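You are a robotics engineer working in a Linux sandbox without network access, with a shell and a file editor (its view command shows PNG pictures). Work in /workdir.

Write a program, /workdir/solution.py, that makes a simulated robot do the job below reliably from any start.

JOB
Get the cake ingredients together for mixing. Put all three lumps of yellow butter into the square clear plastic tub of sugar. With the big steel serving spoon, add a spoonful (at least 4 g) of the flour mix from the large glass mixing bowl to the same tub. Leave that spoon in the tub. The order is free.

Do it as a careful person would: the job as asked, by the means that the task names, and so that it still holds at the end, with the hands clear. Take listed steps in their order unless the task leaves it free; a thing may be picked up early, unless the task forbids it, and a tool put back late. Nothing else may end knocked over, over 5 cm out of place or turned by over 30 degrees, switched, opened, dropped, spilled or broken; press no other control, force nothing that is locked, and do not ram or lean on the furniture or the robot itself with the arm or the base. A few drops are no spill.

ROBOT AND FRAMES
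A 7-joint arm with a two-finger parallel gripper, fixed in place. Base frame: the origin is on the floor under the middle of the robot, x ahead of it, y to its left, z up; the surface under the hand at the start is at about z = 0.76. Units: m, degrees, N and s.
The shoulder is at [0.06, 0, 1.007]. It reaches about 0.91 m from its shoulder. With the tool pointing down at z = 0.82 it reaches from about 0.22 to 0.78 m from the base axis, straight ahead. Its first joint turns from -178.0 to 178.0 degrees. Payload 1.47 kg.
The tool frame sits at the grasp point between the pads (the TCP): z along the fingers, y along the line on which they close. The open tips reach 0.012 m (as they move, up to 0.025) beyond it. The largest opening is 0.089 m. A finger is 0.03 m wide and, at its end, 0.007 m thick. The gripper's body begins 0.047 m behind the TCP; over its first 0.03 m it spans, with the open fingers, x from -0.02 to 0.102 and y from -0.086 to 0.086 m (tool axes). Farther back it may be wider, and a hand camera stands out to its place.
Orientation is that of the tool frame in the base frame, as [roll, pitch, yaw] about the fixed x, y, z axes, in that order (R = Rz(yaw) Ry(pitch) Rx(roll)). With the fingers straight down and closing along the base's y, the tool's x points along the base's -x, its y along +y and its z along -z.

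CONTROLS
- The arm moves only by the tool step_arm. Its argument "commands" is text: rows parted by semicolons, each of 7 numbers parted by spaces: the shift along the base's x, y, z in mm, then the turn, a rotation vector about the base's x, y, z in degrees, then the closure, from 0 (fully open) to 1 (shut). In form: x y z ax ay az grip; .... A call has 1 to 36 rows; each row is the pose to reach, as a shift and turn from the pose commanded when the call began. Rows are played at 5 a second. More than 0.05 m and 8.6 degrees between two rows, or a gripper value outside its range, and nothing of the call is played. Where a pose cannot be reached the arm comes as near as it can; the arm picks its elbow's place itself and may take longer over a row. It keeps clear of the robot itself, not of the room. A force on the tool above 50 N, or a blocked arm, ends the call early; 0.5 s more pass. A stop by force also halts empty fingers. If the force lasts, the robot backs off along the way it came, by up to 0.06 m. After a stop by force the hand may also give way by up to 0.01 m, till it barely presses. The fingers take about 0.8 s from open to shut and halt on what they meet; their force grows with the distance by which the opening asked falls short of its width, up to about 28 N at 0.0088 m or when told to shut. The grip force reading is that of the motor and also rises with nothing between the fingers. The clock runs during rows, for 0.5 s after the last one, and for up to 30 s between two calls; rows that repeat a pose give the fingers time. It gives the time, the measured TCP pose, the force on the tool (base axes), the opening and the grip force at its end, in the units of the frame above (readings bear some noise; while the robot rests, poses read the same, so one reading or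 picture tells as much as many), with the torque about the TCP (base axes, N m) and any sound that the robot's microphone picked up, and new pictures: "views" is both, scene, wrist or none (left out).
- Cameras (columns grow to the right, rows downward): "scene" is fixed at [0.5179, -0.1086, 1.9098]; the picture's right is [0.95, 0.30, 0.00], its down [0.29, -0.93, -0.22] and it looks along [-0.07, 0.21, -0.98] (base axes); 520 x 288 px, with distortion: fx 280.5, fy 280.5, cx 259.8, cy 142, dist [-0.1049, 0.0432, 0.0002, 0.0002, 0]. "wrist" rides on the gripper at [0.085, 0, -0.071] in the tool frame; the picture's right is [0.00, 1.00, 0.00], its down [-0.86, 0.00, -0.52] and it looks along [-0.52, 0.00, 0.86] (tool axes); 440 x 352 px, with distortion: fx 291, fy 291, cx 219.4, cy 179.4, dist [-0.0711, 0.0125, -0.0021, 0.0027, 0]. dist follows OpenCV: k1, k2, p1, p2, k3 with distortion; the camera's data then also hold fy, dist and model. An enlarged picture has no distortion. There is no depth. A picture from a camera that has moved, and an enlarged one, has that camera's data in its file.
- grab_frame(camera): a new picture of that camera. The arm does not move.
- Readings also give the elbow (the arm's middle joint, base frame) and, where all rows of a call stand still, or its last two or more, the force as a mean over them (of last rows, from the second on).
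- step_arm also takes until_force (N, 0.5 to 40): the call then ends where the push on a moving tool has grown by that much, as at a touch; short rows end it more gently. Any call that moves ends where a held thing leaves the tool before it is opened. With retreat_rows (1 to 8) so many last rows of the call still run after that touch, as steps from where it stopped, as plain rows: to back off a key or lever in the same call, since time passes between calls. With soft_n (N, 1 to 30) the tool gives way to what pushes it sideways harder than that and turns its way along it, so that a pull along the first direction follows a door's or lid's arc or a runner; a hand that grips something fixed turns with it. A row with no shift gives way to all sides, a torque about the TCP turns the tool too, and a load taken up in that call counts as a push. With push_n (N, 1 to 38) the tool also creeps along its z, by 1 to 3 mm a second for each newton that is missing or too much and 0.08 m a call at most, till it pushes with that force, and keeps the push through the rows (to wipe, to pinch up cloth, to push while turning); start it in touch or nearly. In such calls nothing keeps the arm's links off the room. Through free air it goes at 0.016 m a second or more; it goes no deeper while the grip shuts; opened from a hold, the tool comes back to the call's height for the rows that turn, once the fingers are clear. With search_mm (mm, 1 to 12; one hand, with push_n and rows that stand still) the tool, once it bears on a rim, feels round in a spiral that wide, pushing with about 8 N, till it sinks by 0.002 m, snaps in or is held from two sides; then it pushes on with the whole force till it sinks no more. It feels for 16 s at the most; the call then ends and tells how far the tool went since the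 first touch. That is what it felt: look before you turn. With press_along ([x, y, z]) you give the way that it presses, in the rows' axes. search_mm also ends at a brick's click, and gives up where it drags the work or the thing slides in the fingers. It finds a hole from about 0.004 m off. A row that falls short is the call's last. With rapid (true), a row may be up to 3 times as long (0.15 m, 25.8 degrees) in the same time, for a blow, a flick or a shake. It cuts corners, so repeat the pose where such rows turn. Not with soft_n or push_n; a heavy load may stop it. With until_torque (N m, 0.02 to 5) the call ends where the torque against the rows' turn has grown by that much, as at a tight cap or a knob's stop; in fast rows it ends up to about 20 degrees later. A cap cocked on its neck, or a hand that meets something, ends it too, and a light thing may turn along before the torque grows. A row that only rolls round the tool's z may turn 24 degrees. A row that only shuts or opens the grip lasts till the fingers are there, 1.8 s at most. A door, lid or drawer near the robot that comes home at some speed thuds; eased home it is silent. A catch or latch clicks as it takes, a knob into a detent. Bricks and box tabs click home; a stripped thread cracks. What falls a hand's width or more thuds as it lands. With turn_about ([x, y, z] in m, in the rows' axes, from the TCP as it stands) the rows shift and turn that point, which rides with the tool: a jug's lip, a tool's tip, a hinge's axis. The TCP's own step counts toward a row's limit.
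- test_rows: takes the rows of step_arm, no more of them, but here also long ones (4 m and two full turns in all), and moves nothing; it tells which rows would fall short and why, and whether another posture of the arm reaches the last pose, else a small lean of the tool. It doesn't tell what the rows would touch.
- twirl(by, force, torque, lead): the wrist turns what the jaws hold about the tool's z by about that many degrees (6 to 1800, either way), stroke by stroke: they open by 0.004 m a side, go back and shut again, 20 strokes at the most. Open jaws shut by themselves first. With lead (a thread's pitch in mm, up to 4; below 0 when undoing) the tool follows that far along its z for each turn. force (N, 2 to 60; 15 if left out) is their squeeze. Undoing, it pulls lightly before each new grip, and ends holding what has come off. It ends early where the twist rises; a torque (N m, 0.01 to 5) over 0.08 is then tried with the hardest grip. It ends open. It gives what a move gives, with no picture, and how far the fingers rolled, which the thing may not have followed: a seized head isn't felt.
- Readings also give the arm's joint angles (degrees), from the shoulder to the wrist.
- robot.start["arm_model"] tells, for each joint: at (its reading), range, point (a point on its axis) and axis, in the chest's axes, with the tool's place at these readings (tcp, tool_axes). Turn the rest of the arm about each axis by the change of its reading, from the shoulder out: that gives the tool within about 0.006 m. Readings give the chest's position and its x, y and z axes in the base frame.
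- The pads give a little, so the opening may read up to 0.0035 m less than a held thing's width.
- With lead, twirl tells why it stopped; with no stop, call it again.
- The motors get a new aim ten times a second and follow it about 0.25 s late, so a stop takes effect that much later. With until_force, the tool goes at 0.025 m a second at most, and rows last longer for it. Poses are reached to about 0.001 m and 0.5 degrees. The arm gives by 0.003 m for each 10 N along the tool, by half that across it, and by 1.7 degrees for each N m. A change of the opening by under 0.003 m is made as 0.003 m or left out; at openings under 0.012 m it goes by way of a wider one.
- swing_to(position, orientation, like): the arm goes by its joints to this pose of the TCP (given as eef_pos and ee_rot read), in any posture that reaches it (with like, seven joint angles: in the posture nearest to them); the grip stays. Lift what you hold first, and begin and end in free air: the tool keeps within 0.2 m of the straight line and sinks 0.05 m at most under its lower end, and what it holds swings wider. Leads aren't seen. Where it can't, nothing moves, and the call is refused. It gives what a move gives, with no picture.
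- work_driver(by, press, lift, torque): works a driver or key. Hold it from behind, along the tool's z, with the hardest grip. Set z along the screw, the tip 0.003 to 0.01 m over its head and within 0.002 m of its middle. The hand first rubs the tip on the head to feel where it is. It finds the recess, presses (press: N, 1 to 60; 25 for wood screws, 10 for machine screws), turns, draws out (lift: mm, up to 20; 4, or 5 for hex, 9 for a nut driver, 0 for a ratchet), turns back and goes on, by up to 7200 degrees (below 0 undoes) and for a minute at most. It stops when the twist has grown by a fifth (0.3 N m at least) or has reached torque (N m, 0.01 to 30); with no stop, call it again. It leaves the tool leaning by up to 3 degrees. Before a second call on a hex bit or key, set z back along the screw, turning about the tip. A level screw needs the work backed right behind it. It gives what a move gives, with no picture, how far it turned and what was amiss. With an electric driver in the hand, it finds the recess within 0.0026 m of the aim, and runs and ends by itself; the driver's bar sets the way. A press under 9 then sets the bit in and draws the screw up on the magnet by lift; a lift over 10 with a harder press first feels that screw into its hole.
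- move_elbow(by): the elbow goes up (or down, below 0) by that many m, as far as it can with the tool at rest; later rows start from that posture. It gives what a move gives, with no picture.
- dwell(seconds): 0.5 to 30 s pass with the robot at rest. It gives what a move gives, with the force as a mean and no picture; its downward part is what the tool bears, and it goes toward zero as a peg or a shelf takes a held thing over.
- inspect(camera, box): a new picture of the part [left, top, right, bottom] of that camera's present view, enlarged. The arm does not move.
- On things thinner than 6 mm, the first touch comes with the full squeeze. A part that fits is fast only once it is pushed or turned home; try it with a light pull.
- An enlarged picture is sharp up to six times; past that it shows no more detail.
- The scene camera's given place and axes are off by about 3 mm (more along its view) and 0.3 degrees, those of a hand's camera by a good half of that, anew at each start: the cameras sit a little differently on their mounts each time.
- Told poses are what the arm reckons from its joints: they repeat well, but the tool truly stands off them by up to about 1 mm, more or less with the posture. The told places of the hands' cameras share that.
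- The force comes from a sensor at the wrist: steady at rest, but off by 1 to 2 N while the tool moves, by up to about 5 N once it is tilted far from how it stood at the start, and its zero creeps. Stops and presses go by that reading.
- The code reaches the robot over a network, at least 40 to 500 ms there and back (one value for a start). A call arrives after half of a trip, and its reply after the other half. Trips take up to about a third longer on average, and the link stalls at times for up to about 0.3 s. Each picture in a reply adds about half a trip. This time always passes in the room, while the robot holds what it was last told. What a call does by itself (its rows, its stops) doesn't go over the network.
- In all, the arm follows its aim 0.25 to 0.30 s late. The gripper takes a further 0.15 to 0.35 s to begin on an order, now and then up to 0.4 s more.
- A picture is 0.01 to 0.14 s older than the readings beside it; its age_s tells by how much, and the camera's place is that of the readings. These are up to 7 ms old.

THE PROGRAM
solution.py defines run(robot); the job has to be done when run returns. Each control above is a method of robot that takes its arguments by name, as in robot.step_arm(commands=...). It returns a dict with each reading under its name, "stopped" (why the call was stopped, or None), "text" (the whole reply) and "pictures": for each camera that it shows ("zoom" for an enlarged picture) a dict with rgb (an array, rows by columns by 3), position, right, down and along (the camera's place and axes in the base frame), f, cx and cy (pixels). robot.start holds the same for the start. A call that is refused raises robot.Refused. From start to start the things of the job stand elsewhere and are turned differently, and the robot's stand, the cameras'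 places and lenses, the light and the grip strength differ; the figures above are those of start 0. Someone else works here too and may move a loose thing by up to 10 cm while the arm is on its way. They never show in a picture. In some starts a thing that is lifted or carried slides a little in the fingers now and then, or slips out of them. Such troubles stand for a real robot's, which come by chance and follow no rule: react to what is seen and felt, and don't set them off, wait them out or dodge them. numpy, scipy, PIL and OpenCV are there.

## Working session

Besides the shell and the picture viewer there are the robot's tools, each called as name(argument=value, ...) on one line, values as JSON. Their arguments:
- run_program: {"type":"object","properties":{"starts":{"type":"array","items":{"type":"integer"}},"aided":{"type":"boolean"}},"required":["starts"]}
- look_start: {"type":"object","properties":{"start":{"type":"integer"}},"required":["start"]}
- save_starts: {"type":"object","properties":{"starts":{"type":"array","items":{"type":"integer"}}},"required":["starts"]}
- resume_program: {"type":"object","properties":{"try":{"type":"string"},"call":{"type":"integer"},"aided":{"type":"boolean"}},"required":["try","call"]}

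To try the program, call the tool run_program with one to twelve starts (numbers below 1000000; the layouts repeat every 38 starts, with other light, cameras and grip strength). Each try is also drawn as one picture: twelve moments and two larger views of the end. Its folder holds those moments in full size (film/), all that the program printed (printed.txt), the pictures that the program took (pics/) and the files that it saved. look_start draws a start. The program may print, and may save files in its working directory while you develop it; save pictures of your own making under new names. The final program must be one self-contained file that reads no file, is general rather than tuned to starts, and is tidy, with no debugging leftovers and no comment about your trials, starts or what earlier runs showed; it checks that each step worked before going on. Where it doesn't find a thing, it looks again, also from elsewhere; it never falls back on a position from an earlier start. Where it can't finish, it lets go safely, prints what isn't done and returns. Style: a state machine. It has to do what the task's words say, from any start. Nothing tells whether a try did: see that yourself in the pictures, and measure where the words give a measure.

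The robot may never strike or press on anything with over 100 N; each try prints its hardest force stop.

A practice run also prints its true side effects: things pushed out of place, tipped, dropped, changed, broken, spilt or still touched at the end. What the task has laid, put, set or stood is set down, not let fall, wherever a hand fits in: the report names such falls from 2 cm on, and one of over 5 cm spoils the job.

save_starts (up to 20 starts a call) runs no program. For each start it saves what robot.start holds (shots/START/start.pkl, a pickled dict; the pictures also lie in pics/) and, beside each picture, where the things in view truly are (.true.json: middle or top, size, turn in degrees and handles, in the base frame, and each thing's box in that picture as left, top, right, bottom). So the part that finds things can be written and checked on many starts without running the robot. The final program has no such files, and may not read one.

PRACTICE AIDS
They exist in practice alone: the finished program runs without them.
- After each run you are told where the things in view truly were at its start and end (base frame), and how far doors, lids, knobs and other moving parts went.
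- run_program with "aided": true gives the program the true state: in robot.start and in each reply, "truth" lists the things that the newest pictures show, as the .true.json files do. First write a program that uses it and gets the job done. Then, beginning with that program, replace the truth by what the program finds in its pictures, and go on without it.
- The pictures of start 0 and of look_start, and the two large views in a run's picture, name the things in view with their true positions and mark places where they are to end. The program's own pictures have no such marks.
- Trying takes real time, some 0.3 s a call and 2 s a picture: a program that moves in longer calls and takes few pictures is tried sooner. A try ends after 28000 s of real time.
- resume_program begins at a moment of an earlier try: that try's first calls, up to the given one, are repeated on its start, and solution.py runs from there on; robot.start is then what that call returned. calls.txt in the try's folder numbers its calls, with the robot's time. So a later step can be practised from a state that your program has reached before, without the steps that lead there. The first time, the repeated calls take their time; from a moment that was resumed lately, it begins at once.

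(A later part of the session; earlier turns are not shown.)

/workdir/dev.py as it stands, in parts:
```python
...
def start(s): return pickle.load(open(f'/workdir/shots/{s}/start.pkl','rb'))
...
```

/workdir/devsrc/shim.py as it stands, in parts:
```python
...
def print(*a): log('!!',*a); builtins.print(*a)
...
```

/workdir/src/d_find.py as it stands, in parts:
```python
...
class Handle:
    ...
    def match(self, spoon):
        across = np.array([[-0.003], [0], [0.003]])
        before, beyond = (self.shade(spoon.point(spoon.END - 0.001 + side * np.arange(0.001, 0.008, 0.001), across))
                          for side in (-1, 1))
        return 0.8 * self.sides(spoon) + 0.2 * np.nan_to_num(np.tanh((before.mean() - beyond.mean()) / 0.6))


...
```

```bash
cd /workdir; sed -n '208,300p' runs/012_start8/log.txt | grep -v "inspect\|grab_frame" | cut -c1-250 | awk '!/^     T/ || $0!=p {print} /^     T/ {p=$0}' | head -60
```

```text
  114 step_arm t220.7 p[0.6692, 0.175, 0.8585] rot[179.8, -24.9, 15.7] F[-0.8, 0.2, -0.2] gap 0.0353 sq 0.0 q[-10, 28, 27, 111, -31, 21, 23] 
   -> 
STATE survey cpu 23.8
  115 step_arm t226.9 p[0.2263, -0.3851, 1.1001] rot[-179.9, -10.2, -66.9] F[-0.6, 0.4, 0.0] gap 0.0888 sq 0.0 q[-63, -20, -3, 118, -1, 72, 1] 
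     T piece [0.446, 0.248, 0.794] y-104.0 t87 | tub [0.454, 0.218, 0.831] y80.0 t0 | piece [0.454, 0.2, 0.795] y113.0 t75 | piece [0.673, 0.18, 0.782] y-56.0 t0 | spoon [0.702, -0.06, 0.833] y-173.0 t33
   -> (Tub(centre=array([0.452, 0.216, 0.902]), yaw=np.float64(-9.804565877708981), score=np.float64(0.9213296864549332)), array([ 0.649, -0.076,  0.866]), array([0.67 , 0.17 , 0.784]), 180)
STATE size_up_lump cpu 25.3
  119 step_arm t233.9 p[0.6747, 0.1721, 1.01] rot[179.9, -20.0, 15.5] F[-0.8, 0.2, 0.0] gap 0.0888 sq 0.1 q[-16, 20, 37, 94, -17, 50, 11] 
   -> (Lump(centre=array([0.675, 0.178, 0.781]), yaw=np.float64(24.07658470249123), half=(np.float64(0.01979273893242205), np.float64(0.019733709231677034), np.float64(0.021376158047015814))), (Pose(p=array([0.672, 0.177, 0.795]), heading=np.float64(
STATE grip_lump cpu 26.4
  121 step_arm t237.2 p[0.6715, 0.1766, 0.8494] rot[180.0, -14.9, 24.1] F[-0.4, 0.3, 0.0] gap 0.064 sq 0.0 q[-13, 34, 33, 100, -25, 37, 7] 
  122 step_arm t240.2 p[0.6715, 0.1769, 0.795] rot[180.0, -14.9, 24.1] F[-0.4, 0.2, -0.1] gap 0.064 sq 0.1 q[-10, 40, 29, 101, -29, 31, 10] 
  124 step_arm t241.7 p[0.6715, 0.1768, 0.795] rot[180.0, -14.9, 24.1] F[-0.3, 0.2, 0.1] gap 0.0399 sq 0.1 q[-10, 40, 29, 101, -29, 31, 10] 
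  125 step_arm t243.1 p[0.6715, 0.1768, 0.7951] rot[180.0, -14.9, 24.1] F[-0.3, 0.3, 0.2] gap 0.0363 sq 0.8 q[-10, 40, 29, 101, -29, 31, 10] 
  126 step_arm t245.1 p[0.6715, 0.1768, 0.7952] rot[180.0, -14.9, 24.1] F[-0.4, 0.2, 0.2] gap 0.0353 sq 6.5 q[-10, 40, 29, 101, -29, 31, 10] 
  127 step_arm t246.3 p[0.6715, 0.1768, 0.7952] rot[180.0, -14.9, 24.1] F[-0.4, 0.2, 0.0] gap 0.0403 sq 0.0 q[-10, 40, 29, 101, -29, 31, 10] 
  128 step_arm t248.6 p[0.6715, 0.1768, 0.7953] rot[180.0, -14.9, 24.1] F[-0.2, 0.1, 0.1] gap 0.0439 sq 0.0 q[-10, 40, 29, 101, -29, 31, 10] stopped in row 1: the held thing left the tool; the commanded pose is now the measured one
!! grip_lump: the held thing slipped out of the fingers
STATE recover cpu 26.5
  129 step_arm t250.6 p[0.6713, 0.1768, 0.8451] rot[180.0, -14.9, 24.1] F[-0.3, 0.2, -0.5] gap 0.0356 sq 4.5 q[-12, 35, 32, 101, -25, 36, 7] 
   -> 
STATE survey cpu 26.5
  130 step_arm t256.8 p[0.2268, -0.3852, 1.0996] rot[-180.0, -10.2, -66.7] F[-0.7, 0.4, -0.1] gap 0.0888 sq 0.1 q[-66, -20, -1, 118, 0, 72, 0] 
     T piece [0.446, 0.248, 0.793] y-104.0 t89 | tub [0.454, 0.218, 0.831] y80.0 t0 | piece [0.454, 0.2, 0.794] y113.0 t76 | piece [0.703, 0.133, 0.777] y133.0 t95 | spoon [0.702, -0.06, 0.833] y-173.0 t33
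   -> (Tub(centre=array([0.452, 0.216, 0.902]), yaw=np.float64(-9.814579090852476), score=np.float64(0.9220421098819965)), array([ 0.649, -0.076,  0.866]), array([0.7  , 0.13 , 0.784]), 182)
STATE size_up_lump cpu 27.8
  134 step_arm t263.8 p[0.7051, 0.1318, 1.0097] rot[-179.9, -19.9, 11.5] F[-0.7, 0.2, -0.1] gap 0.0888 sq 0.0 q[-16, 24, 34, 89, -18, 52, 10] 
   -> (Lump(centre=array([0.704, 0.135, 0.785]), yaw=np.float64(11.518261650085478), half=(np.float64(0.019029158427570823), np.float64(0.023208048129755878), np.float64(0.02506469198013635))), (Pose(p=array([0.698, 0.134, 0.798]), heading=np.float64
STATE grip_lump cpu 29.1
  136 step_arm t267.4 p[0.6975, 0.1337, 0.8524] rot[-180.0, -25.0, 11.4] F[-0.9, 0.3, 0.0] gap 0.0709 sq 0.0 q[-12, 32, 26, 106, -31, 22, 22] 
  137 step_arm t270.6 p[0.6976, 0.1335, 0.7978] rot[-180.0, -25.0, 11.5] F[-0.9, 0.2, 0.0] gap 0.0709 sq 0.0 q[-8, 37, 20, 106, -35, 16, 26] 
  139 step_arm t272.1 p[0.6975, 0.1335, 0.7978] rot[-180.0, -25.0, 11.4] F[-0.9, 0.4, 0.1] gap 0.0469 sq 0.2 q[-8, 37, 20, 106, -35, 16, 26] 
  140 step_arm t273.5 p[0.6975, 0.1335, 0.7979] rot[-180.0, -25.0, 11.4] F[-0.9, 0.2, 0.1] gap 0.0436 sq 0.0 q[-8, 37, 20, 106, -35, 16, 26] 
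  141 step_arm t274.8 p[0.6975, 0.1336, 0.7979] rot[-180.0, -25.0, 11.4] F[-0.8, 0.2, 0.4] gap 0.0413 sq 3.5 q[-8, 37, 20, 106, -35, 16, 26] 
  142 step_arm t276.0 p[0.6975, 0.1336, 0.7979] rot[-180.0, -25.0, 11.4] F[-0.8, 0.3, 0.1] gap 0.0459 sq 0.1 q[-8, 37, 20, 106, -35, 16, 26] 
  143 step_arm t277.0 p[0.6975, 0.1335, 0.7981] rot[-180.0, -25.0, 11.4] F[-0.8, 0.2, 0.3] gap 0.0409 sq 4.2 q[-8, 37, 20, 106, -35, 16, 26] 
   -> 
STATE carry_lump cpu 29.2
  144 step_arm t278.6 p[0.6976, 0.1336, 0.8128] rot[-180.0, -25.0, 11.5] F[-0.8, 0.3, -0.4] gap 0.0409 sq 3.9 q[-10, 36, 22, 106, -36, 18, 26] 
  145 step_arm t282.9 p[0.4582, 0.2205, 0.9899] rot[180.0, -9.9, 35.3] F[0.1, 0.3, -0.2] gap 0.0409 sq 4.1 q[-20, -16, 45, 127, 16, 55, -18] 
     T piece [0.446, 0.248, 0.793] y-105.0 t90 | tub [0.454, 0.218, 0.831] y80.0 t0 | piece [0.454, 0.2, 0.794] y112.0 t76 | piece [0.458, 0.219, 0.968] y-160.0 t96 | spoon [0.702, -0.06, 0.833] y-173.0 t33
   -> Tub(centre=array([0.456, 0.218, 0.902]), yaw=np.float64(-11.15713984502942), score=np.float64(0.6293382346845884))
STATE release_lump cpu 30.8
  147 step_arm t286.0 p[0.4617, 0.2229, 0.9524] rot[180.0, -9.9, 33.8] F[-0.1, 0.3, -0.2] gap 0.0409 sq 3.6 q[-21, -12, 48, 130, 13, 48, -15] 
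  148 step_arm t290.1 p[0.4614, 0.2224, 0.8696] rot[180.0, -9.9, 33.8] F[-0.1, 0.3, -0.4] gap 0.0409 sq 4.4 q[-22, 0, 51, 137, 1, 33, -6] 
     T piece [0.446, 0.248, 0.793] y-105.0 t90 | tub [0.454, 0.218, 0.831] y80.0 t0 | piece [0.454, 0.2, 0.794] y112.0 t76 | piece [0.461, 0.221, 0.848] y-162.0 t96 | spoon [0.702, -0.06, 0.833] y-173.0 t33
  150 step_arm t291.4 p[0.4616, 0.2225, 0.8698] rot[180.0, -9.9, 33.8] F[0.0, 0.3, -0.1] gap 0.0515 sq 0.1 q[-22, 0, 51, 137, 1, 33, -6] 
  151 step_arm t294.2 p[0.4618, 0.2225, 0.9905] rot[180.0, -9.9, 33.8] F[-0.2, 0.1, -0.3] gap 0.0515 sq 0.0 q[-22, -15, 47, 126, 15, 55, -16] 
   -> 
STATE survey cpu 31.8
  152 step_arm t299.4 p[0.2265, -0.3857, 1.0997] rot[-180.0, -9.9, -66.6] F[-0.5, 0.5, 0.0] gap 0.0888 sq 0.0 q[-65, -19, -1, 117, 0, 72, 0] 
     T piece [0.447, 0.249, 0.792] y-107.0 t90 | tub [0.454, 0.218, 0.831] y80.0 t0 | piece [0.454, 0.2, 0.793] y111.0 t77 | piece [0.452, 0.218, 0.818] y83.0 t89 | spoon [0.702, -0.06, 0.833] y-173.0 t33
   -> (Tub(centre=array([0.452, 0.216, 0.902]), yaw=np.float64(-9.73045556010588), score=np.float64(0.9199323570162995)), array([ 0.649, -0.076,  0.866]), array([0.7  , 0.13 , 0.784]), 196)
STATE size_up_spoon cpu 33.1
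  155 step_arm t305.2 p[0.671, -0.0792, 1.0648] rot[-180.0, -20.2, -7.3] F[-1.0, 0.2, -0.1] gap 0.0888 sq 0.1 q[-35, 13, 32, 94, -9, 55, 5] 
   -> (array([ 0.655, -0.069,  0.866]), Spoon(centre=array([ 0.709, -0.06 ,  0.834]), heading=np.float64(5.883775216987673), tilt=np.float64(34.04607623500912)))
STATE grip_spoon cpu 33.6
  157 step_arm t307.9 p[0.6797, -0.0626, 0.8965] rot[179.8, -31.0, 6.0] F[-1.1, 0.2, 0.0] gap 0.03 sq 0.1 q[-35, 21, 28, 118, -8, 13, -9] 
  158 step_arm t310.8 p[0.706, -0.0601, 0.8534] rot[179.7, -31.0, 6.0] F[-1.1, 0.3, 0.1] gap 0.03 sq 0.1 q[-28, 30, 22, 113, -12, 10, -6] 
  160 step_arm t312.4 p[0.7059, -0.0603, 0.8533] rot[179.7, -31.0, 6.0] F[-0.9, -0.1, 0.2] gap 0.0089 sq 27.9 q[-28, 30, 22, 113, -12, 10, -6] 
```

```bash
cd /workdir; cat > solution.py <<'E'
def run(robot):
    f=open('log.txt','w')
    def g(mm,rows=1):
        r=robot.step_arm(commands='; '.join([f"0 0 0 0 0 0 {1-mm/88.8:.4f}"]*rows))
        return r
    def s(r): return f"{r['finger_gap']*1000:.1f}/{r['grasp_force']}@{r['time']}"+('*'+r['stopped'] if r['stopped'] else '')
    for a in (29,27,25,23,0):
        g(46)
        r=g(a); d=robot.dwell(seconds=0.5); e=robot.dwell(seconds=5)
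        print(a,s(r),s(d),s(e),file=f,flush=True)
    g(60)
    r=robot.grab_frame(camera='wrist'); print(r['truth'],file=f,flush=True)
E
```

```text
(no output)
```

resume_program(try="runs/012_start8", call=10, aided=true)

```text
start 8: the program ran to its end; ended at 72 s after 22 calls; force stops 0; side effects: butter broken; picture: runs/014_start8/film.png
truly, at the start (base frame, m): butter piece middle [0.292, 0.365, 0.784], turned 159.0 degrees; clear plastic tub middle [0.454, 0.218, 0.831], turned 80.0 degrees; butter piece middle [0.56, 0.374, 0.789], turned 45.0 degrees; butter piece middle [0.661, 0.197, 0.782], turned -45.0 degrees; steel serving spoon middle [0.702, -0.06, 0.833], turned -173.0 degrees; large glass mixing bowl middle [0.654, -0.067, 0.813], turned -90.0 degrees
truly, at the end (base frame, m): butter piece middle [0.292, 0.365, 0.784], turned 159.0 degrees; clear plastic tub middle [0.454, 0.218, 0.831], turned 80.0 degrees; butter piece middle [0.562, 0.375, 0.789], turned 47.0 degrees; butter piece middle [0.661, 0.197, 0.782], turned -45.0 degrees; steel serving spoon middle [0.702, -0.06, 0.833], turned -173.0 degrees; large glass mixing bowl middle [0.654, -0.067, 0.813], turned -90.0 degrees; steel salt mill middle [0.718, 0.351, 0.812], turned -90.0 degrees; salt mill plunger middle [0.718, 0.351, 0.878], slid to -0.0 (shut 0.0, open 0.016); strawberry middle [0.78, 0.304, 0.781], turned 33.0 degrees; strawberry middle [0.776, 0.26, 0.781], turned 8.0 degrees; strawberry middle [0.806, 0.328, 0.78], turned -70.0 degrees; strawberry middle [0.794, 0.278, 0.784], turned 71.0 degrees; strawberry middle [0.806, 0.301, 0.797], turned -40.0 degrees; strawberry middle [0.829, 0.312, 0.782], turned -38.0 degrees;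 strawberry middle [0.797, 0.228, 0.78], turned -134.0 degrees; strawberry middle [0.814, 0.249, 0.784], turned -62.0 degrees
truly, parts that move: salt mill plunger slides from 0 (shut) to 16 (open) mm: -0 at the start, -0 to -0 on the way, -0 at the end
```

```bash
cd /workdir; cat runs/014_start8/log.txt | cut -c1-1500
```

```text
29 32.3/13.7@25.2 32.3/13.5@26.2 32.3/13.0@31.8
27 30.7/13.2@35.0 30.7/14.3@36.0 30.7/13.9@41.6
25 28.7/21.2@44.8 29.0/15.0@45.9 29.0/15.2@51.5
23 27.7/23.2@55.1 28.1/16.5@56.1 28.1/15.7@61.7
0 25.7/27.5@64.3 25.1/28.0@65.3 24.8/28.3@70.9
[{'name': 'butter piece', 'centre': [0.292, 0.365, 0.784], 'size': [0.041, 0.038, 0.048], 'yaw': 159.0, 'tilt': 0, 'foot_top_z': [0.76, 0.808]}, {'name': 'clear plastic tub', 'centre': [0.454, 0.218, 0.831], 'size': [0.121, 0.121, 0.142], 'yaw': 80.0, 'tilt': 0, 'foot_top_z': [0.76, 0.902]}, {'name': 'butter piece', 'centre': [0.562, 0.375, 0.789], 'size': [0.037, 0.055, 0.058], 'yaw': 47.0, 'tilt': 0, 'foot_top_z': [0.76, 0.818]}, {'name': 'butter piece', 'centre': [0.661, 0.197, 0.782], 'size': [0.042, 0.037, 0.044], 'yaw': -45.0, 'tilt': 0, 'foot_top_z': [0.76, 0.804]}, {'name': 'steel serving spoon', 'centre': [0.702, -0.06, 0.833], 'size': [0.245, 0.04, 0.013], 'yaw': -173.0, 'tilt': 33, 'foot_top_z': [0.759, 0.907]}, {'name': 'large glass mixing bowl', 'centre': [0.654, -0.067, 0.813], 'size': [0.217, 0.212, 0.106], 'yaw': -90.0, 'tilt': 0, 'foot_top_z': [0.76, 0.866]}, {'name': 'steel salt mill', 'centre': [0.718, 0.351, 0.812], 'size': [0.027, 0.027, 0.105], 'yaw': -90.0, 'tilt': 0, 'foot_top_z': [0.76, 0.865]}, {'name': 'salt mill plunger', 'centre': [0.718, 0.351, 0.878], 'handles': [[0.718, 0.351, 0.891]], 'moves': 'slides', 'axis': [0.0, 0.0, -1.0], 'now': -0.0, 'shut_open': [0.0, 0.016]}, {'name':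 'strawberry', 'centre': [0.78, 0.304, 0.781], 'size': [0.028, 0.032, 0.031], 'yaw': 33.0, 'tilt': 69, 'foot_top_z': [0.755, 0.806]}, {'name': 'strawberry', 'centre': [0.776, 0.26, 0.781], 'size': [0.033, 0.03, 0.033], 'yaw': 8.0, 'tilt': 70, 'foot_top_z': [0.761, 0.8]},
```

```bash
cd /workdir; cat > solution.py <<'E'
def run(robot):
    f=open('log.txt','w')
    def g(mm,dz=0):
        return robot.step_arm(commands=f"0 0 {dz} 0 0 0 {1-mm/88.8:.4f}")
    def s(r,t0=0): return f"{r['finger_gap']*1000:.1f}/{r['grasp_force']}@{r['time']-t0:.1f}"+('*'+r['stopped'] if r['stopped'] else '')
    r=robot.test_rows(commands="0 0 0 0 0 0 0.3"); print(r.keys(),r['text'],file=f,flush=True)
    r=robot.inspect(camera='wrist',box=[200,200,220,220]); print(r.keys(),r['text'],file=f,flush=True)
    r=robot.grab_frame(camera='wrist'); print(r.keys(),r['text'],file=f,flush=True)
E
```

```text
(no output)
```

resume_program(try="runs/012_start8", call=10)

```text
start 8: the program ran to its end; ended at 23 s after 3 calls; force stops 0; side effects: none; picture: runs/015_start8/film.png
truly, at the start (base frame, m): butter piece middle [0.292, 0.365, 0.784], turned 159.0 degrees; clear plastic tub middle [0.454, 0.218, 0.831], turned 80.0 degrees; butter piece middle [0.56, 0.374, 0.789], turned 45.0 degrees; butter piece middle [0.661, 0.197, 0.782], turned -45.0 degrees; steel serving spoon middle [0.702, -0.06, 0.833], turned -173.0 degrees; large glass mixing bowl middle [0.654, -0.067, 0.813], turned -90.0 degrees
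truly, at the end (base frame, m): butter piece middle [0.292, 0.365, 0.784], turned 159.0 degrees; clear plastic tub middle [0.454, 0.218, 0.831], turned 80.0 degrees; butter piece middle [0.56, 0.374, 0.789], turned 45.0 degrees; butter piece middle [0.661, 0.197, 0.782], turned -45.0 degrees; steel serving spoon middle [0.702, -0.06, 0.833], turned -173.0 degrees; large glass mixing bowl middle [0.654, -0.067, 0.813], turned -90.0 degrees; steel salt mill middle [0.718, 0.351, 0.812], turned -90.0 degrees; salt mill plunger middle [0.718, 0.351, 0.878], slid to -0.0 (shut 0.0, open 0.016); strawberry middle [0.78, 0.304, 0.781], turned 33.0 degrees; strawberry middle [0.776, 0.26, 0.781], turned 8.0 degrees; strawberry middle [0.806, 0.328, 0.78], turned -70.0 degrees; strawberry middle [0.794, 0.278, 0.784], turned 71.0 degrees; strawberry middle [0.806, 0.301, 0.797], turned -40.0 degrees; strawberry middle [0.829, 0.312, 0.782], turned -38.0 degrees; strawberry middle [0.797, 0.228, 0.78], turned -134.0 degrees; strawberry middle [0.814, 0.249, 0.784], turned -62.0 degrees
truly, parts that move: salt mill plunger slides from 0 (shut) to 16 (open) mm: -0 at the start, -0 to -0 on the way, -0 at the end
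```

```bash
cd /workdir; cat runs/015_start8/log.txt | cut -c1-600
```

```text
dict_keys(['stopped', 'text', 'every row is in reach', 'pictures']) every row is in reach
dict_keys(['stopped', 'text', '14.61 times; it has an f, cx and cy of its own', 'pictures']) 14.61 times; it has an f, cx and cy of its own
dict_keys(['stopped', 'text', 'taken', 'pictures']) taken
```

```bash
cd /workdir; cat > solution.py <<'E'
import numpy as np
def run(robot):
    f=open('log.txt','w')
    rng=np.random.default_rng(1)
    T=[robot.start['time']]
    def s(r):
        dt=r['time']-T[0]; T[0]=r['time']
        return f"{r['finger_gap']*1000:.1f}/{r['grasp_force']}({dt:.1f})"+('*' if r['stopped'] else '')
    def g(mm): return robot.step_arm(commands=f"0 0 0 0 0 0 {1-mm/88.8:.4f}")
    contact=34.5
    for k in range(110):
        d=rng.uniform(0.5,4.0); lead=rng.choice([3.3,6.4,20]); a=contact-d
        if lead<d+1: lead=6.4
        s(g(a+lead+5)); s(g(a+lead))
        r=g(a); x=s(r); e=robot.dwell(seconds=0.5); y=s(e); e2=robot.dwell(seconds=0.5); z=s(e2)
        print(f"c{contact:.1f} d{d:.1f} lead{lead} a{a:.1f}",x,y,z,file=f,flush=True)
        if 0.8<e2['grasp_force']<11: contact=0.5*contact+0.5*(e2['finger_gap']*1000+0.2*e2['grasp_force'])
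    g(60)
E
```

```text
(no output)
```

resume_program(try="runs/012_start8", call=10)

```text
start 8: the program ran to its end; ended at 689 s after 551 calls; force stops 0; side effects: butter broken; picture: runs/016_start8/film.png
truly, at the start (base frame, m): butter piece middle [0.292, 0.365, 0.784], turned 159.0 degrees; clear plastic tub middle [0.454, 0.218, 0.831], turned 80.0 degrees; butter piece middle [0.56, 0.374, 0.789], turned 45.0 degrees; butter piece middle [0.661, 0.197, 0.782], turned -45.0 degrees; steel serving spoon middle [0.702, -0.06, 0.833], turned -173.0 degrees; large glass mixing bowl middle [0.654, -0.067, 0.813], turned -90.0 degrees
truly, at the end (base frame, m): butter piece middle [0.292, 0.365, 0.784], turned 159.0 degrees; clear plastic tub middle [0.454, 0.218, 0.831], turned 80.0 degrees; butter piece middle [0.565, 0.374, 0.789], turned 52.0 degrees; butter piece middle [0.661, 0.197, 0.782], turned -45.0 degrees; steel serving spoon middle [0.702, -0.06, 0.833], turned -173.0 degrees; large glass mixing bowl middle [0.654, -0.067, 0.813], turned -90.0 degrees; steel salt mill middle [0.718, 0.351, 0.812], turned -90.0 degrees; salt mill plunger middle [0.718, 0.351, 0.878], slid to -0.0 (shut 0.0, open 0.016); strawberry middle [0.78, 0.304, 0.781], turned 33.0 degrees; strawberry middle [0.776, 0.26, 0.781], turned 8.0 degrees; strawberry middle [0.806, 0.328, 0.78], turned -70.0 degrees; strawberry middle [0.794, 0.278, 0.784], turned 71.0 degrees; strawberry middle [0.806, 0.301, 0.797], turned -40.0 degrees; strawberry middle [0.829, 0.312, 0.782], turned -38.0 degrees; strawberry middle [0.797, 0.228, 0.78], turned -134.0 degrees; strawberry middle [0.814, 0.249, 0.784], turned -62.0 degrees
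truly, parts that move: salt mill plunger slides from 0 (shut) to 16 (open) mm: -0 at the start, -0 to -0 on the way, -0 at the end
```

```bash
cd /workdir; cat runs/016_start8/log.txt | cut -c1-100
```

```text
c34.5 d2.3 lead20.0 a32.2 33.7/4.2(1.2) 33.7/3.7(1.1) 33.7/4.4(1.0)
c34.5 d1.0 lead20.0 a33.5 34.0/1.9(1.4) 34.0/1.8(1.1) 34.0/2.1(1.1)
c34.5 d3.8 lead6.4 a30.7 32.7/7.3(1.9) 32.7/7.3(1.1) 32.7/7.4(1.0)
c34.3 d2.0 lead3.3 a32.3 33.3/5.1(1.3) 41.6/1.5(1.1) 33.7/3.2(1.0)
c34.3 d3.4 lead6.4 a30.9 32.3/8.2(1.4) 32.3/8.0(1.1) 32.3/7.5(1.1)
c34.1 d2.4 lead6.4 a31.6 34.0/3.1(2.4)* 32.7/2.8(1.1) 35.3/0.1(1.0)
c34.1 d0.6 lead20.0 a33.5 33.7/0.0(1.4) 33.7/0.1(1.0) 33.7/0.0(1.3)
c34.1 d2.4 lead20.0 a31.7 32.0/0.8(1.4) 32.0/1.6(1.0) 32.0/0.7(1.1)
c34.1 d1.7 lead6.4 a32.4 32.3/0.1(1.0) 32.3/1.0(1.1) 32.3/0.7(1.0)
c34.1 d1.6 lead20.0 a32.5 32.3/0.6(1.2) 32.3/0.3(1.1) 32.3/0.5(1.0)
c34.1 d2.1 lead20.0 a32.0 32.3/0.3(1.2) 32.3/0.6(1.1) 32.3/0.5(1.0)
c34.1 d1.9 lead3.3 a32.2 32.3/0.0(1.4) 32.3/0.1(1.1) 32.3/0.0(1.1)
c34.1 d1.2 lead6.4 a32.9 32.3/0.1(1.2) 32.3/0.0(1.1) 32.3/0.1(1.0)
c34.1 d3.1 lead6.4 a30.9 31.4/5.4(2.1)* 30.7/4.0(1.1) 30.7/3.9(1.1)
c32.8 d1.5 lead6.4 a31.3 31.7/0.5(1.2) 31.7/0.6(1.0) 31.7/1.0(1.1)
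c32.3 d3.9 lead6.4 a28.4 30.4/6.2(2.0) 30.4/5.4(1.0) 30.4/5.7(1.1)
c31.9 d3.9 lead6.4 a28.1 30.0/7.3(1.2) 30.0/7.3(1.0) 30.0/6.4(1.1)
c31.6 d2.4 lead20.0 a29.2 30.4/5.7(1.4) 30.4/5.2(1.1) 30.4/5.4(1.0)
c31.5 d1.5 lead20.0 a30.1 31.4/2.7(1.2) 31.4/2.2(1.1) 31.4/2.2(1.0)
c31.7 d3.9 lead6.4 a27.8 30.0/7.2(2.1) 30.0/6.6(1.0) 30.0/6.9(1.1)
c31.5 d2.3 lead6.4 a29.2 30.4/5.2(1.4) 30.4/4.9(1.1) 30.4/5.2(1.0)
c31.5 d2.7 lead6.4 a28.8 30.0/3.4(2.5) 30.0/3.7(1.1) 30.0/3.8(1.0)
c31.1 d3.2 lead6.4 a27.9 29.7/6.5(1.2) 29.7/6.3(1.0) 29.7/6.2(1.2)
c31.0 d3.7 lead6.4 a27.3 29.0/7.5(1.3) 29.0/7.3(1.0) 29.0/6.7(1.1)
c30.7 d0.6 lead20.0 a30.0 30.4/1.4(1.4) 30.4/2.0(1.1) 30.4/1.7(1.1)
c30.7 d2.1 lead6.4 a28.6 30.0/3.8(1.2) 30.0/3.9(1.1) 30.0/3.8(1.0)
c30.7 d0.7 lead6.4 a30.0 30.4/1.6(1.3) 30.4/1.4(1.1) 30.4/2.1(1.0)
c30.8 d3.5 lead6.4 a27.3 29.7/5.5(1.8) 29.7/6.0(1.1) 29.7/5.6(1.0)
c30.8 d2.6 lead20.0 a28.2 29.7/3.7(1.2) 29.7/3.9(1.1) 29.7/4.0(1.2)
c30.6 d3.4 lead6.4 a27.2 29.0/8.2(1.9) 29.0/8.5(1.1) 29.0/8.5(1.0)
c30.7 d2.3 lead20.0 a28.4 34.7/0.1(2.0) 28.4/15.9(1.1) 29.7/4.2(1.0)
c30.6 d3.1 lead6.4 a27.5 29.0/4.3(2.0) 29.0/4.9(1.1) 29.0/4.9(1.0)
c30.3 d1.0 lead6.4 a29.3 30.0/1.9(2.0)* 30.0/1.8(1.1) 30.0/1.5(1.1)
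c30.3 d2.9 lead20.0 a27.4 28.7/5.6(1.4) 28.7/6.3(1.1) 28.7/5.5(1.0)
c30.0 d3.3 lead20.0 a26.8 28.7/6.8(2.0) 28.7/7.5(1.0) 28.7/6.4(1.1)
c30.0 d3.3 lead6.4 a26.7 28.7/7.1(1.0) 28.7/7.3(1.1) 28.7/7.0(1.0)
c30.1 d1.2 lead6.4 a28.9 38.9/0.1(1.9)* 29.7/1.8(1.1) 29.7/2.3(1.1)
c30.1 d3.5 lead6.4 a26.6 28.4/8.6(1.2) 28.4/8.2(1.0) 28.4/8.9(1.1)
c30.1 d3.5 lead20.0 a26.6 28.7/8.0(2.2) 28.7/8.0(1.1) 28.7/8.3(1.0)
c30.3 d2.2 lead20.0 a28.1 29.0/4.9(1.4) 29.0/4.6(1.2) 29.0/4.7(1.1)
c30.1 d1.5 lead20.0 a28.6 30.4/3.6(2.0)* 36.3/0.0(1.0) 28.7/8.4(1.1)
c30.2 d2.8 lead6.4 a27.5 28.7/6.7(1.2) 29.0/4.7(1.0) 29.0/4.7(1.1)
c30.1 d3.0 lead6.4 a27.1 28.7/7.3(1.2) 28.7/6.8(1.1) 28.7/6.9(1.0)
c30.1 d1.5 lead20.0 a28.6 29.7/2.3(1.2) 29.7/2.4(1.1) 29.7/2.9(1.0)
c30.2 d1.3 lead20.0 a28.9 37.6/0.1(2.1)* 29.7/1.3(1.1) 29.7/2.0(1.1)
c30.1 d3.3 lead6.4 a26.8 28.7/7.0(1.2) 28.7/6.8(1.0) 28.7/7.3(1.1)
c30.2 d3.9 lead20.0 a26.3 28.4/8.6(1.7) 28.4/8.2(1.1) 28.4/8.2(1.1)
c30.1 d2.2 lead3.3 a27.9 28.7/4.0(1.4) 36.0/1.1(1.0) 28.4/9.1(1.1)
c30.2 d3.6 lead20.0 a26.5 28.7/6.8(2.0) 28.7/7.2(1.1) 28.7/6.6(1.1)
c30.1 d2.6 lead6.4 a27.5 29.0/4.9(1.4) 29.0/5.1(1.0) 29.0/4.4(1.1)
c30.0 d0.6 lead6.4 a29.4 30.0/0.4(1.2) 30.0/0.4(1.0) 30.0/0.8(1.1)
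c30.0 d3.7 lead20.0 a26.3 28.4/7.6(2.0) 28.4/7.2(1.0) 28.4/7.5(1.1)
c29.9 d3.4 lead6.4 a26.5 28.4/6.9(1.2) 28.7/6.9(1.1) 28.7/6.9(1.0)
c30.0 d2.8 lead20.0 a27.2 28.7/6.4(1.4) 28.7/6.6(1.0) 28.7/6.9(1.1)
c30.0 d1.4 lead20.0 a28.7 29.0/2.9(1.2) 29.0/2.4(1.0) 29.0/2.8(1.1)
c29.8 d1.2 lead20.0 a28.6 29.0/3.1(1.2) 29.0/2.7(1.1) 29.0/3.0(1.0)
c29.7 d3.4 lead6.4 a26.3 28.4/8.8(1.3) 28.4/8.8(1.1) 28.4/9.2(1.1)
c30.0 d3.4 lead6.4 a26.6 28.4/7.8(1.9) 28.4/8.0(1.1) 28.4/8.3(1.0)
c30.0 d1.1 lead3.3 a28.9 27.7/0.1(1.3) 29.7/0.7(1.1) 29.7/0.9(1.0)
c29.9 d1.6 lead6.4 a28.3 29.7/3.4(2.0)* 29.0/2.3(1.0) 29.0/1.7(1.1)
c29.6 d2.9 lead20.0 a26.7 28.4/7.5(1.9) 28.4/8.0(1.1) 28.4/7.8(1.1)
c29.8 d1.9 lead3.3 a27.9 28.7/5.1(1.3) 28.7/4.8(1.1) 28.7/5.1(1.0)
c29.8 d0.5 lead6.4 a29.2 30.0/0.6(1.2) 30.0/1.1(1.1) 30.0/1.1(1.0)
c30.0 d2.0 lead3.3 a28.0 29.0/3.4(1.4) 29.0/2.9(1.0) 29.0/3.0(1.1)
c29.8 d0.9 lead6.4 a28.9 29.7/1.2(1.0) 29.7/1.8(1.0) 29.7/1.1(1.1)
c29.9 d1.8 lead6.4 a28.0 27.7/23.5(2.1) 29.0/7.0(1.1) 38.0/0.1(1.1)
c29.9 d3.0 lead6.4 a26.8 28.4/7.2(1.8) 28.4/7.6(1.1) 28.4/7.6(1.0)
c29.9 d2.0 lead6.4 a27.9 28.7/4.8(1.0) 28.7/5.3(1.1) 28.7/5.1(1.0)
c29.8 d3.5 lead6.4 a26.3 28.4/8.8(1.4) 28.4/9.1(1.1) 28.4/9.0(1.1)
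c30.0 d3.3 lead6.4 a26.7 28.4/7.9(1.4) 28.4/7.3(1.0) 28.4/7.7(1.1)
c30.0 d1.7 lead20.0 a28.3 29.0/2.9(1.4) 29.0/3.1(1.1) 29.0/3.0(1.0)
c29.8 d1.2 lead6.4 a28.6 37.0/1.5(2.1)* 29.0/2.6(1.0) 29.0/1.9(1.1)
c29.6 d4.0 lead6.4 a25.6 28.1/9.8(1.2) 28.1/10.0(1.1) 28.1/10.0(1.0)
c29.8 d1.4 lead3.3 a28.4 27.7/22.5(1.4) 28.7/6.5(1.0) 38.3/0.0(1.1)
c29.8 d0.8 lead20.0 a29.1 29.7/1.7(1.2) 29.7/1.7(1.1) 29.7/0.9(1.0)
c29.9 d3.2 lead6.4 a26.7 28.4/6.6(1.2) 28.4/6.9(1.1) 28.4/6.5(1.0)
c29.8 d2.9 lead20.0 a26.8 28.4/7.5(1.6) 28.4/6.9(1.1) 28.4/7.5(1.0)
c29.8 d1.8 lead3.3 a28.0 28.4/1.4(1.4) 30.0/0.6(1.1) 27.7/24.2(1.0)
c29.8 d2.0 lead6.4 a27.9 28.7/5.1(1.3) 27.7/23.4(1.1) 29.0/2.7(1.0)
c29.7 d2.1 lead6.4 a27.6 28.7/4.1(1.2) 28.7/4.2(1.1) 28.7/4.1(1.0)
c29.6 d2.6 lead6.4 a27.1 28.7/4.7(1.3) 28.7/4.9(1.0) 28.7/4.9(1.1)
c29.6 d3.0 lead20.0 a26.6 28.4/6.6(1.9) 28.4/6.7(1.1) 28.4/6.6(1.1)
c29.7 d1.8 lead3.3 a27.9 28.7/5.0(1.4) 28.4/0.7(1.1) 28.7/3.3(1.0)
c29.5 d1.8 lead6.4 a27.7 28.7/4.8(1.1) 28.7/5.1(1.1) 28.7/5.4(1.1)
c29.7 d0.9 lead3.3 a28.8 29.0/2.6(1.3) 29.0/2.2(1.1) 29.0/2.7(1.0)
c29.6 d1.5 lead3.3 a28.1 27.7/22.3(1.4) 29.0/2.7(1.0) 29.0/3.2(1.1)
c29.6 d1.6 lead20.0 a28.0 29.0/2.8(1.2) 29.0/3.3(1.0) 29.0/2.8(1.1)
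c29.6 d2.5 lead6.4 a27.1 28.7/4.3(1.0) 28.7/4.6(1.0) 28.7/4.1(1.1)
c29.6 d3.9 lead20.0 a25.7 28.1/9.0(1.8) 28.1/9.3(1.1) 28.1/9.6(1.2)
c29.8 d3.3 lead20.0 a26.5 28.4/5.7(2.0) 28.4/5.9(1.0) 28.4/5.7(1.1)
c29.7 d3.2 lead20.0 a26.5 28.4/6.9(1.9) 28.4/6.8(1.0) 28.4/7.7(1.1)
c29.8 d3.7 lead6.4 a26.1 28.4/8.6(1.9) 28.4/8.9(1.1) 28.4/8.6(1.1)
c30.0 d2.9 lead6.4 a27.0 28.4/6.2(1.2) 28.4/6.5(1.0) 28.4/6.6(1.1)
c29.8 d0.8 lead6.4 a29.1 29.7/1.0(1.2) 29.7/1.4(1.1) 29.7/1.4(1.0)
c29.9 d2.2 lead6.4 a27.7 28.7/3.8(1.0) 28.7/3.8(1.1) 28.7/3.5(1.1)
c29.7 d1.0 lead3.3 a28.7 27.7/22.4(1.3) 29.7/1.2(1.3) 29.7/1.3(1.0)
c29.8 d2.3 lead3.3 a27.5 28.4/9.9(1.4) 27.1/23.4(1.0) 28.7/3.4(1.1)
c29.6 d1.5 lead20.0 a28.1 28.7/3.1(1.4) 28.7/2.9(1.1) 28.7/3.0(1.0)
c29.4 d3.2 lead20.0 a26.3 28.1/8.1(2.2) 28.1/8.1(1.0) 28.1/8.0(1.1)
c29.6 d1.0 lead6.4 a28.6 29.0/0.2(2.1)* 29.7/1.6(1.0) 29.7/0.6(1.1)
c29.6 d3.9 lead6.4 a25.7 28.1/8.5(1.2) 28.1/9.8(1.1) 28.1/8.7(1.0)
c29.7 d1.5 lead6.4 a28.2 37.3/0.1(2.1)* 27.1/22.5(1.1) 28.7/2.6(1.1)
c29.5 d3.5 lead20.0 a26.0 28.1/9.0(2.0) 28.1/9.0(1.0) 28.1/9.3(1.1)
c29.7 d3.1 lead6.4 a26.6 28.1/7.5(1.2) 28.4/7.5(1.1) 28.4/7.3(1.0)
c29.8 d1.2 lead20.0 a28.6 27.7/21.0(1.3) 29.7/1.5(1.0) 29.0/0.7(1.1)
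c29.8 d1.3 lead6.4 a28.5 29.0/2.6(1.0) 29.0/2.2(1.1) 29.0/2.2(1.0)
c29.6 d3.4 lead6.4 a26.2 28.4/6.9(1.2) 28.4/7.1(1.1) 28.4/7.2(1.0)
c29.7 d3.9 lead6.4 a25.8 28.1/9.2(1.2) 28.1/9.2(1.1) 28.1/8.9(1.0)
c29.8 d2.7 lead20.0 a27.1 28.4/5.1(1.6) 28.4/4.7(1.1) 28.4/5.4(1.1)
c29.6 d2.3 lead20.0 a27.3 28.7/4.0(1.2) 28.7/3.8(1.0) 28.7/3.7(1.1)
```

```bash
cd /workdir; cat > solution.py <<'E'
import numpy as np
def run(robot):
    f=open('log.txt','w')
    def s(r): return f"{r['finger_gap']*1000:.1f}/{r['grasp_force']}"+('*' if r['stopped'] else '')
    def g(mm): return robot.step_arm(commands=f"0 0 0 0 0 0 {1-mm/88.8:.4f}")
    for a in np.arange(29,24.4,-0.5):
        g(40); r=g(a); e=robot.dwell(seconds=3)
        print(a,s(r),s(e),file=f,flush=True)
    g(60)
E
```

```text
(no output)
```

resume_program(try="runs/012_start8", call=10)

```text
start 8: the program ran to its end; ended at 91 s after 31 calls; force stops 0; side effects: butter broken; picture: runs/017_start8/film.png
truly, at the start (base frame, m): butter piece middle [0.292, 0.365, 0.784], turned 159.0 degrees; clear plastic tub middle [0.454, 0.218, 0.831], turned 80.0 degrees; butter piece middle [0.56, 0.374, 0.789], turned 45.0 degrees; butter piece middle [0.661, 0.197, 0.782], turned -45.0 degrees; steel serving spoon middle [0.702, -0.06, 0.833], turned -173.0 degrees; large glass mixing bowl middle [0.654, -0.067, 0.813], turned -90.0 degrees
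truly, at the end (base frame, m): butter piece middle [0.292, 0.365, 0.784], turned 159.0 degrees; clear plastic tub middle [0.454, 0.218, 0.831], turned 80.0 degrees; butter piece middle [0.563, 0.374, 0.789], turned 48.0 degrees; butter piece middle [0.661, 0.197, 0.782], turned -45.0 degrees; steel serving spoon middle [0.702, -0.06, 0.833], turned -173.0 degrees; large glass mixing bowl middle [0.654, -0.067, 0.813], turned -90.0 degrees; steel salt mill middle [0.718, 0.351, 0.812], turned -90.0 degrees; salt mill plunger middle [0.718, 0.351, 0.878], slid to -0.0 (shut 0.0, open 0.016); strawberry middle [0.78, 0.304, 0.781], turned 33.0 degrees; strawberry middle [0.776, 0.26, 0.781], turned 8.0 degrees; strawberry middle [0.806, 0.328, 0.78], turned -70.0 degrees; strawberry middle [0.794, 0.278, 0.784], turned 71.0 degrees; strawberry middle [0.806, 0.301, 0.797], turned -40.0 degrees; strawberry middle [0.829, 0.312, 0.782], turned -38.0 degrees; strawberry middle [0.797, 0.228, 0.78], turned -134.0 degrees; strawberry middle [0.814, 0.249, 0.784], turned -62.0 degrees
truly, parts that move: salt mill plunger slides from 0 (shut) to 16 (open) mm: -0 at the start, -0 to -0 on the way, -0 at the end
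```

```bash
cd /workdir; cat runs/017_start8/log.txt | cut -c1-100
```

```text
29.0 32.3/12.3 32.3/12.1
28.5 32.0/15.1 32.0/13.8
28.0 31.7/15.8 31.7/15.8
27.5 31.7/15.5 31.7/15.7
27.0 30.4/14.7 30.4/14.9
26.5 30.4/16.3 30.4/16.0
26.0 30.4/16.1 30.4/16.5
25.5 30.0/16.6 30.0/16.4
25.0 29.7/16.4 29.7/17.3
24.5 29.0/16.4 29.0/16.3
```

```bash
cd /workdir; cat > tmp/show.py <<'E'
import sys,re
run=sys.argv[1]; a=int(sys.argv[2]) if len(sys.argv)>2 else 0; b=int(sys.argv[3]) if len(sys.argv)>3 else 10**9
n=0; last={}
for l in open(f'runs/{run}/log.txt'):
    l=l.rstrip()
    m=re.match(r'  (\d+) (\w+)',l)
    if m: n=int(m[1])
    if not a<=n<=b: continue
    if m and m[2] in('inspect',): continue
    if l.startswith('     T'):
        items=l[7:].split(' | '); new=[i for i in items if i not in last]; last.update({i:1 for i in items})
        if new: print('     T',' | '.join(new))
        continue
    l=re.sub(r'np\.float64\((-?\d+\.?\d{0,3})\d*(e-\d+)?\)',r'\1',l).replace('array','').replace('step_arm ','').replace('centre=','').replace('heading','h')
    l=re.sub(r' cpu [\d.]+','',l); l=re.sub(r'(\.\d{3})\d+',r'\1',l)
    if '-q' not in sys.argv: l=re.sub(r' q\[.*?\]','',l)
    if l.strip()=='->': continue
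    print(l[:230])
E
python3 tmp/show.py 012_start5 0 75
```

```text
STATE survey
  1 t4.5 p[0.257, -0.370, 1.099] rot[179.9, -10.0, -61.7] F[0.4, 0.0, -0.3] gap 0.088 sq 0.1
  2 move_elbow t5.4 p[0.257, -0.370, 1.099] rot[179.9, -10.0, -61.8] F[0.4, 0.1, -0.3] gap 0.088 sq 0.0
  3 grab_frame scene
     T piece [0.671, 0.375, 0.784] y-32.0 t0 | tub [0.531, 0.201, 0.831] y-45.0 t0 | piece [0.729, 0.296, 0.789] y-2.0 t0 | piece [0.585, 0.582, 0.782] y121.0 t0 | spoon [0.752, -0.01, 0.833] y-173.0 t33
   -> (Tub(([0.534, 0.196, 0.902]), yaw=-44.627, score=0.866), ([ 0.706, -0.02 ,  0.866]), ([0.725, 0.29 , 0.784]), 0)
STATE size_up_lump
  7 t14.3 p[0.729, 0.293, 1.010] rot[-179.9, -20.1, 23.7] F[0.0, 0.0, -0.2] gap 0.088 sq 0.0
  8 grab_frame wrist
   -> (Lump(([0.733, 0.3  , 0.788]), yaw=85.758, half=(0.026, 0.020, 0.028)), (Pose(p=([0.729, 0.293, 0.8  ]), h=415.758, lean=35.0), 0.048))
STATE grip_lump
  9 t19.0 p[0.728, 0.293, 0.854] rot[179.8, -35.0, 55.7] F[0.2, 0.0, 0.2] gap 0.072 sq 0.1
  10 t22.1 p[0.728, 0.293, 0.799] rot[179.8, -35.0, 55.7] F[0.4, 0.0, 0.1] gap 0.072 sq 0.0
  11 grab_frame wrist
  12 t23.8 p[0.728, 0.293, 0.799] rot[179.8, -35.0, 55.7] F[0.3, 0.0, 0.2] gap 0.049 sq 0.1
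  13 t25.2 p[0.728, 0.293, 0.799] rot[179.8, -35.0, 55.7] F[0.2, 0.1, 0.2] gap 0.044 sq 0.1
  14 t26.6 p[0.728, 0.293, 0.799] rot[179.8, -35.0, 55.6] F[-0.1, 0.1, 0.1] gap 0.042 sq 0.0
  15 t28.0 p[0.729, 0.293, 0.799] rot[179.8, -35.0, 55.7] F[0.4, 0.2, 0.6] gap 0.039 sq 0.2
  16 t29.3 p[0.729, 0.293, 0.801] rot[179.6, -35.1, 55.8] F[0.9, 0.1, 2.2] gap 0.034 sq 3.9
STATE carry_lump
  17 t31.0 p[0.728, 0.293, 0.814] rot[179.8, -35.0, 55.7] F[0.2, 0.1, -0.7] gap 0.034 sq 1.8
  18 t35.8 p[0.541, 0.197, 0.99] rot[-179.8, -10.0, 0.4] F[0.1, -0.1, -1.1] gap 0.034 sq 2.1
  19 grab_frame wrist
     T piece [0.534, 0.196, 0.979] y-76.0 t25
   -> Tub(([0.534, 0.201, 0.902]), yaw=-43.225, score=0.627)
STATE release_lump
  20 t38.9 p[0.541, 0.201, 0.951] rot[-179.8, -10.0, 1.7] F[0.0, 0.0, -0.4] gap 0.034 sq 2.5
  21 t43.1 p[0.541, 0.201, 0.869] rot[-179.9, -9.9, 1.7] F[0.1, 0.1, -0.6] gap 0.034 sq 2.3
  22 grab_frame wrist
     T piece [0.534, 0.201, 0.859] y-75.0 t25
  23 t44.6 p[0.541, 0.202, 0.869] rot[-179.8, -10.0, 1.7] F[0.1, -0.2, -0.1] gap 0.045 sq 0.0
  24 t47.5 p[0.541, 0.202, 0.990] rot[-179.8, -10.0, 1.7] F[0.0, 0.0, -0.1] gap 0.045 sq 0.1
STATE survey
  25 t52.6 p[0.256, -0.371, 1.100] rot[-179.8, -9.9, -62.1] F[0.2, 0.2, -0.1] gap 0.088 sq 0.0
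  26 move_elbow t54.0 p[0.256, -0.370, 1.100] rot[-179.9, -9.9, -62.0] F[0.3, 0.1, 0.2] gap 0.088 sq 0.1
  27 grab_frame scene
     T piece [0.528, 0.197, 0.806] y-74.0 t14
   -> (Tub(([0.534, 0.196, 0.902]), yaw=-44.587, score=0.866), ([ 0.706, -0.02 ,  0.866]), ([0.585, 0.575, 0.784]), 74)
STATE size_up_lump
  30 t63.7 p[0.568, 0.557, 1.009] rot[179.9, -20.0, 47.5] F[0.1, -0.1, -0.1] gap 0.088 sq 0.1
  31 grab_frame wrist
   -> (Lump(([0.589, 0.587, 0.783]), yaw=31.390, half=(0.018, 0.021, 0.022)), (Pose(p=([0.584, 0.583, 0.795]), h=31.390, lean=25.0), 0.042))
STATE grip_lump
  32 t68.5 p[0.583, 0.583, 0.850] rot[-179.9, -24.9, 31.5] F[0.1, 0.0, 0.1] gap 0.066 sq 0.0
  33 t71.6 p[0.583, 0.583, 0.795] rot[-179.9, -24.9, 31.5] F[0.1, -0.2, 0.1] gap 0.066 sq 0.0
  34 grab_frame wrist
  35 t73.1 p[0.583, 0.583, 0.795] rot[-179.9, -24.8, 31.5] F[0.0, -0.2, 0.1] gap 0.042 sq 0.0
  36 t74.5 p[0.583, 0.583, 0.795] rot[-179.9, -24.8, 31.5] F[0.2, -0.1, 0.2] gap 0.039 sq 2.6
  37 t75.8 p[0.583, 0.583, 0.795] rot[-179.9, -24.8, 31.5] F[0.0, 0.1, 0.0] gap 0.044 sq 0.0
  38 t77.0 p[0.583, 0.583, 0.795] rot[-179.9, -24.9, 31.5] F[0.1, 0.0, 0.0] gap 0.039 sq 4.2
STATE carry_lump
  39 t78.7 p[0.583, 0.583, 0.810] rot[-179.9, -24.8, 31.5] F[0.1, 0.0, -0.5] gap 0.039 sq 4.7
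  40 t81.1 p[0.583, 0.583, 0.915] rot[-179.9, -24.7, 31.5] F[0.2, 0.3, -0.3] gap 0.037 sq 0.1 stopped in row 4: the held thing left the tool; the commanded pose is now the measured one
!! carry_lump: the held thing slipped out of the fingers
STATE recover
  41 t83.2 p[0.583, 0.583, 0.965] rot[-179.9, -24.8, 31.5] F[0.1, -0.2, -0.1] gap 0.037 sq 0.1
STATE survey
  42 t90.9 p[0.257, -0.370, 1.100] rot[179.9, -10.0, -62.0] F[0.1, 0.0, -0.2] gap 0.088 sq 0.1
  43 grab_frame scene
     T piece [0.587, 0.591, 0.782] y138.0 t0
   -> (Tub(([0.534, 0.196, 0.902]), yaw=-44.464, score=0.867), ([ 0.706, -0.02 ,  0.866]), ([0.585, 0.585, 0.784]), 72)
STATE size_up_lump
  46 t100.5 p[0.567, 0.567, 1.009] rot[180.0, -19.7, 47.8] F[0.1, 0.2, -0.2] gap 0.088 sq 0.0
  47 grab_frame wrist
   -> (Lump(([0.59 , 0.595, 0.783]), yaw=137.746, half=(0.021, 0.018, 0.022)), (Pose(p=([0.589, 0.587, 0.794]), h=437.746, lean=35.0), 0.044))
STATE grip_lump
  48 t105.4 p[0.589, 0.587, 0.849] rot[-179.7, -34.9, 77.6] F[0.2, -0.1, 0.4] gap 0.068 sq 0.0
  49 t108.5 p[0.589, 0.587, 0.794] rot[-179.7, -34.9, 77.7] F[-0.2, 0.2, 0.3] gap 0.068 sq 0.0
  50 grab_frame wrist
     T piece [0.529, 0.197, 0.806] y-74.0 t14
  51 t110.2 p[0.589, 0.587, 0.794] rot[-179.7, -34.9, 77.7] F[-0.2, 0.1, 0.3] gap 0.044 sq 0.1
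  52 t111.6 p[0.589, 0.587, 0.794] rot[-179.7, -34.9, 77.7] F[-0.4, -0.1, 0.5] gap 0.038 sq 17.9
  53 t112.7 p[0.588, 0.587, 0.794] rot[-180.0, -34.9, 77.8] F[-0.1, 0.2, 0.1] gap 0.055 sq 0.1
  54 t113.9 p[0.588, 0.587, 0.794] rot[-180.0, -34.9, 77.8] F[-0.1, 0.3, 0.2] gap 0.049 sq 0.0
  55 t115.3 p[0.588, 0.587, 0.794] rot[-180.0, -34.9, 77.8] F[-0.1, 0.1, 0.3] gap 0.052 sq 0.1
  56 t116.6 p[0.588, 0.587, 0.794] rot[-180.0, -34.9, 77.8] F[-0.1, 0.2, 0.1] gap 0.045 sq 0.0
STATE carry_lump
  57 t118.3 p[0.589, 0.587, 0.809] rot[-180.0, -34.9, 77.8] F[0.1, 0.2, 0.0] gap 0.045 sq 0.0
!! carry_lump: the lump is no longer squeezed
STATE recover
  58 t120.4 p[0.588, 0.587, 0.859] rot[-180.0, -34.9, 77.8] F[0.0, -0.1, 0.0] gap 0.045 sq 0.1
STATE survey
  59 t128.2 p[0.270, -0.368, 1.099] rot[-179.9, -10.3, -60.0] F[-0.3, 0.3, 0.1] gap 0.088 sq 0.0
  60 t129.3 p[0.256, -0.370, 1.100] rot[180.0, -10.2, -62.1] F[0.0, -0.2, 0.1] gap 0.088 sq 0.0
  61 grab_frame scene
     T piece [0.59, 0.591, 0.782] y137.0 t0
   -> (Tub(([0.534, 0.196, 0.902]), yaw=-44.660, score=0.870), ([ 0.706, -0.02 ,  0.866]), ([0.59 , 0.585, 0.784]), 73)
STATE size_up_lump
  64 t138.6 p[0.573, 0.567, 1.009] rot[179.9, -19.8, 47.7] F[0.0, 0.0, 0.1] gap 0.088 sq 0.1
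  65 grab_frame wrist
   -> (Lump(([0.593, 0.595, 0.782]), yaw=46.231, half=(0.018, 0.020, 0.021)), (Pose(p=([0.588, 0.592, 0.795]), h=391.231, lean=25.0), 0.041))
STATE grip_lump
  66 t142.5 p[0.588, 0.591, 0.849] rot[-179.9, -24.9, 31.2] F[-0.2, 0.0, 0.3] gap 0.066 sq 0.1
  67 t145.6 p[0.588, 0.592, 0.795] rot[-179.9, -24.9, 31.2] F[-0.2, -0.1, 0.2] gap 0.066 sq 0.1
  68 grab_frame wrist
  69 t147.1 p[0.588, 0.592, 0.795] rot[-179.9, -24.9, 31.2] F[-0.1, -0.1, 0.1] gap 0.042 sq 0.1
  70 t148.5 p[0.589, 0.591, 0.797] rot[180.0, -25.1, 31.3] F[0.1, 0.2, 1.8] gap 0.036 sq 19.7
  71 t149.4 p[0.587, 0.592, 0.794] rot[-180.0, -24.9, 31.3] F[-0.2, 0.0, 0.2] gap 0.053 sq 0.1
  72 t150.7 p[0.588, 0.592, 0.794] rot[180.0, -25.0, 31.3] F[0.0, -0.1, 0.0] gap 0.047 sq 0.1
  73 t152.2 p[0.588, 0.592, 0.794] rot[180.0, -25.0, 31.3] F[0.0, -0.1, 0.1] gap 0.051 sq 0.1
  74 t153.5 p[0.588, 0.592, 0.794] rot[180.0, -25.0, 31.3] F[0.0, 0.0, 0.1] gap 0.044 sq 0.0
STATE carry_lump
  75 t155.1 p[0.587, 0.592, 0.809] rot[-180.0, -24.9, 31.3] F[-0.2, 0.0, -0.2] gap 0.044 sq 0.1
!! carry_lump: the lump is no longer squeezed
STATE recover
```

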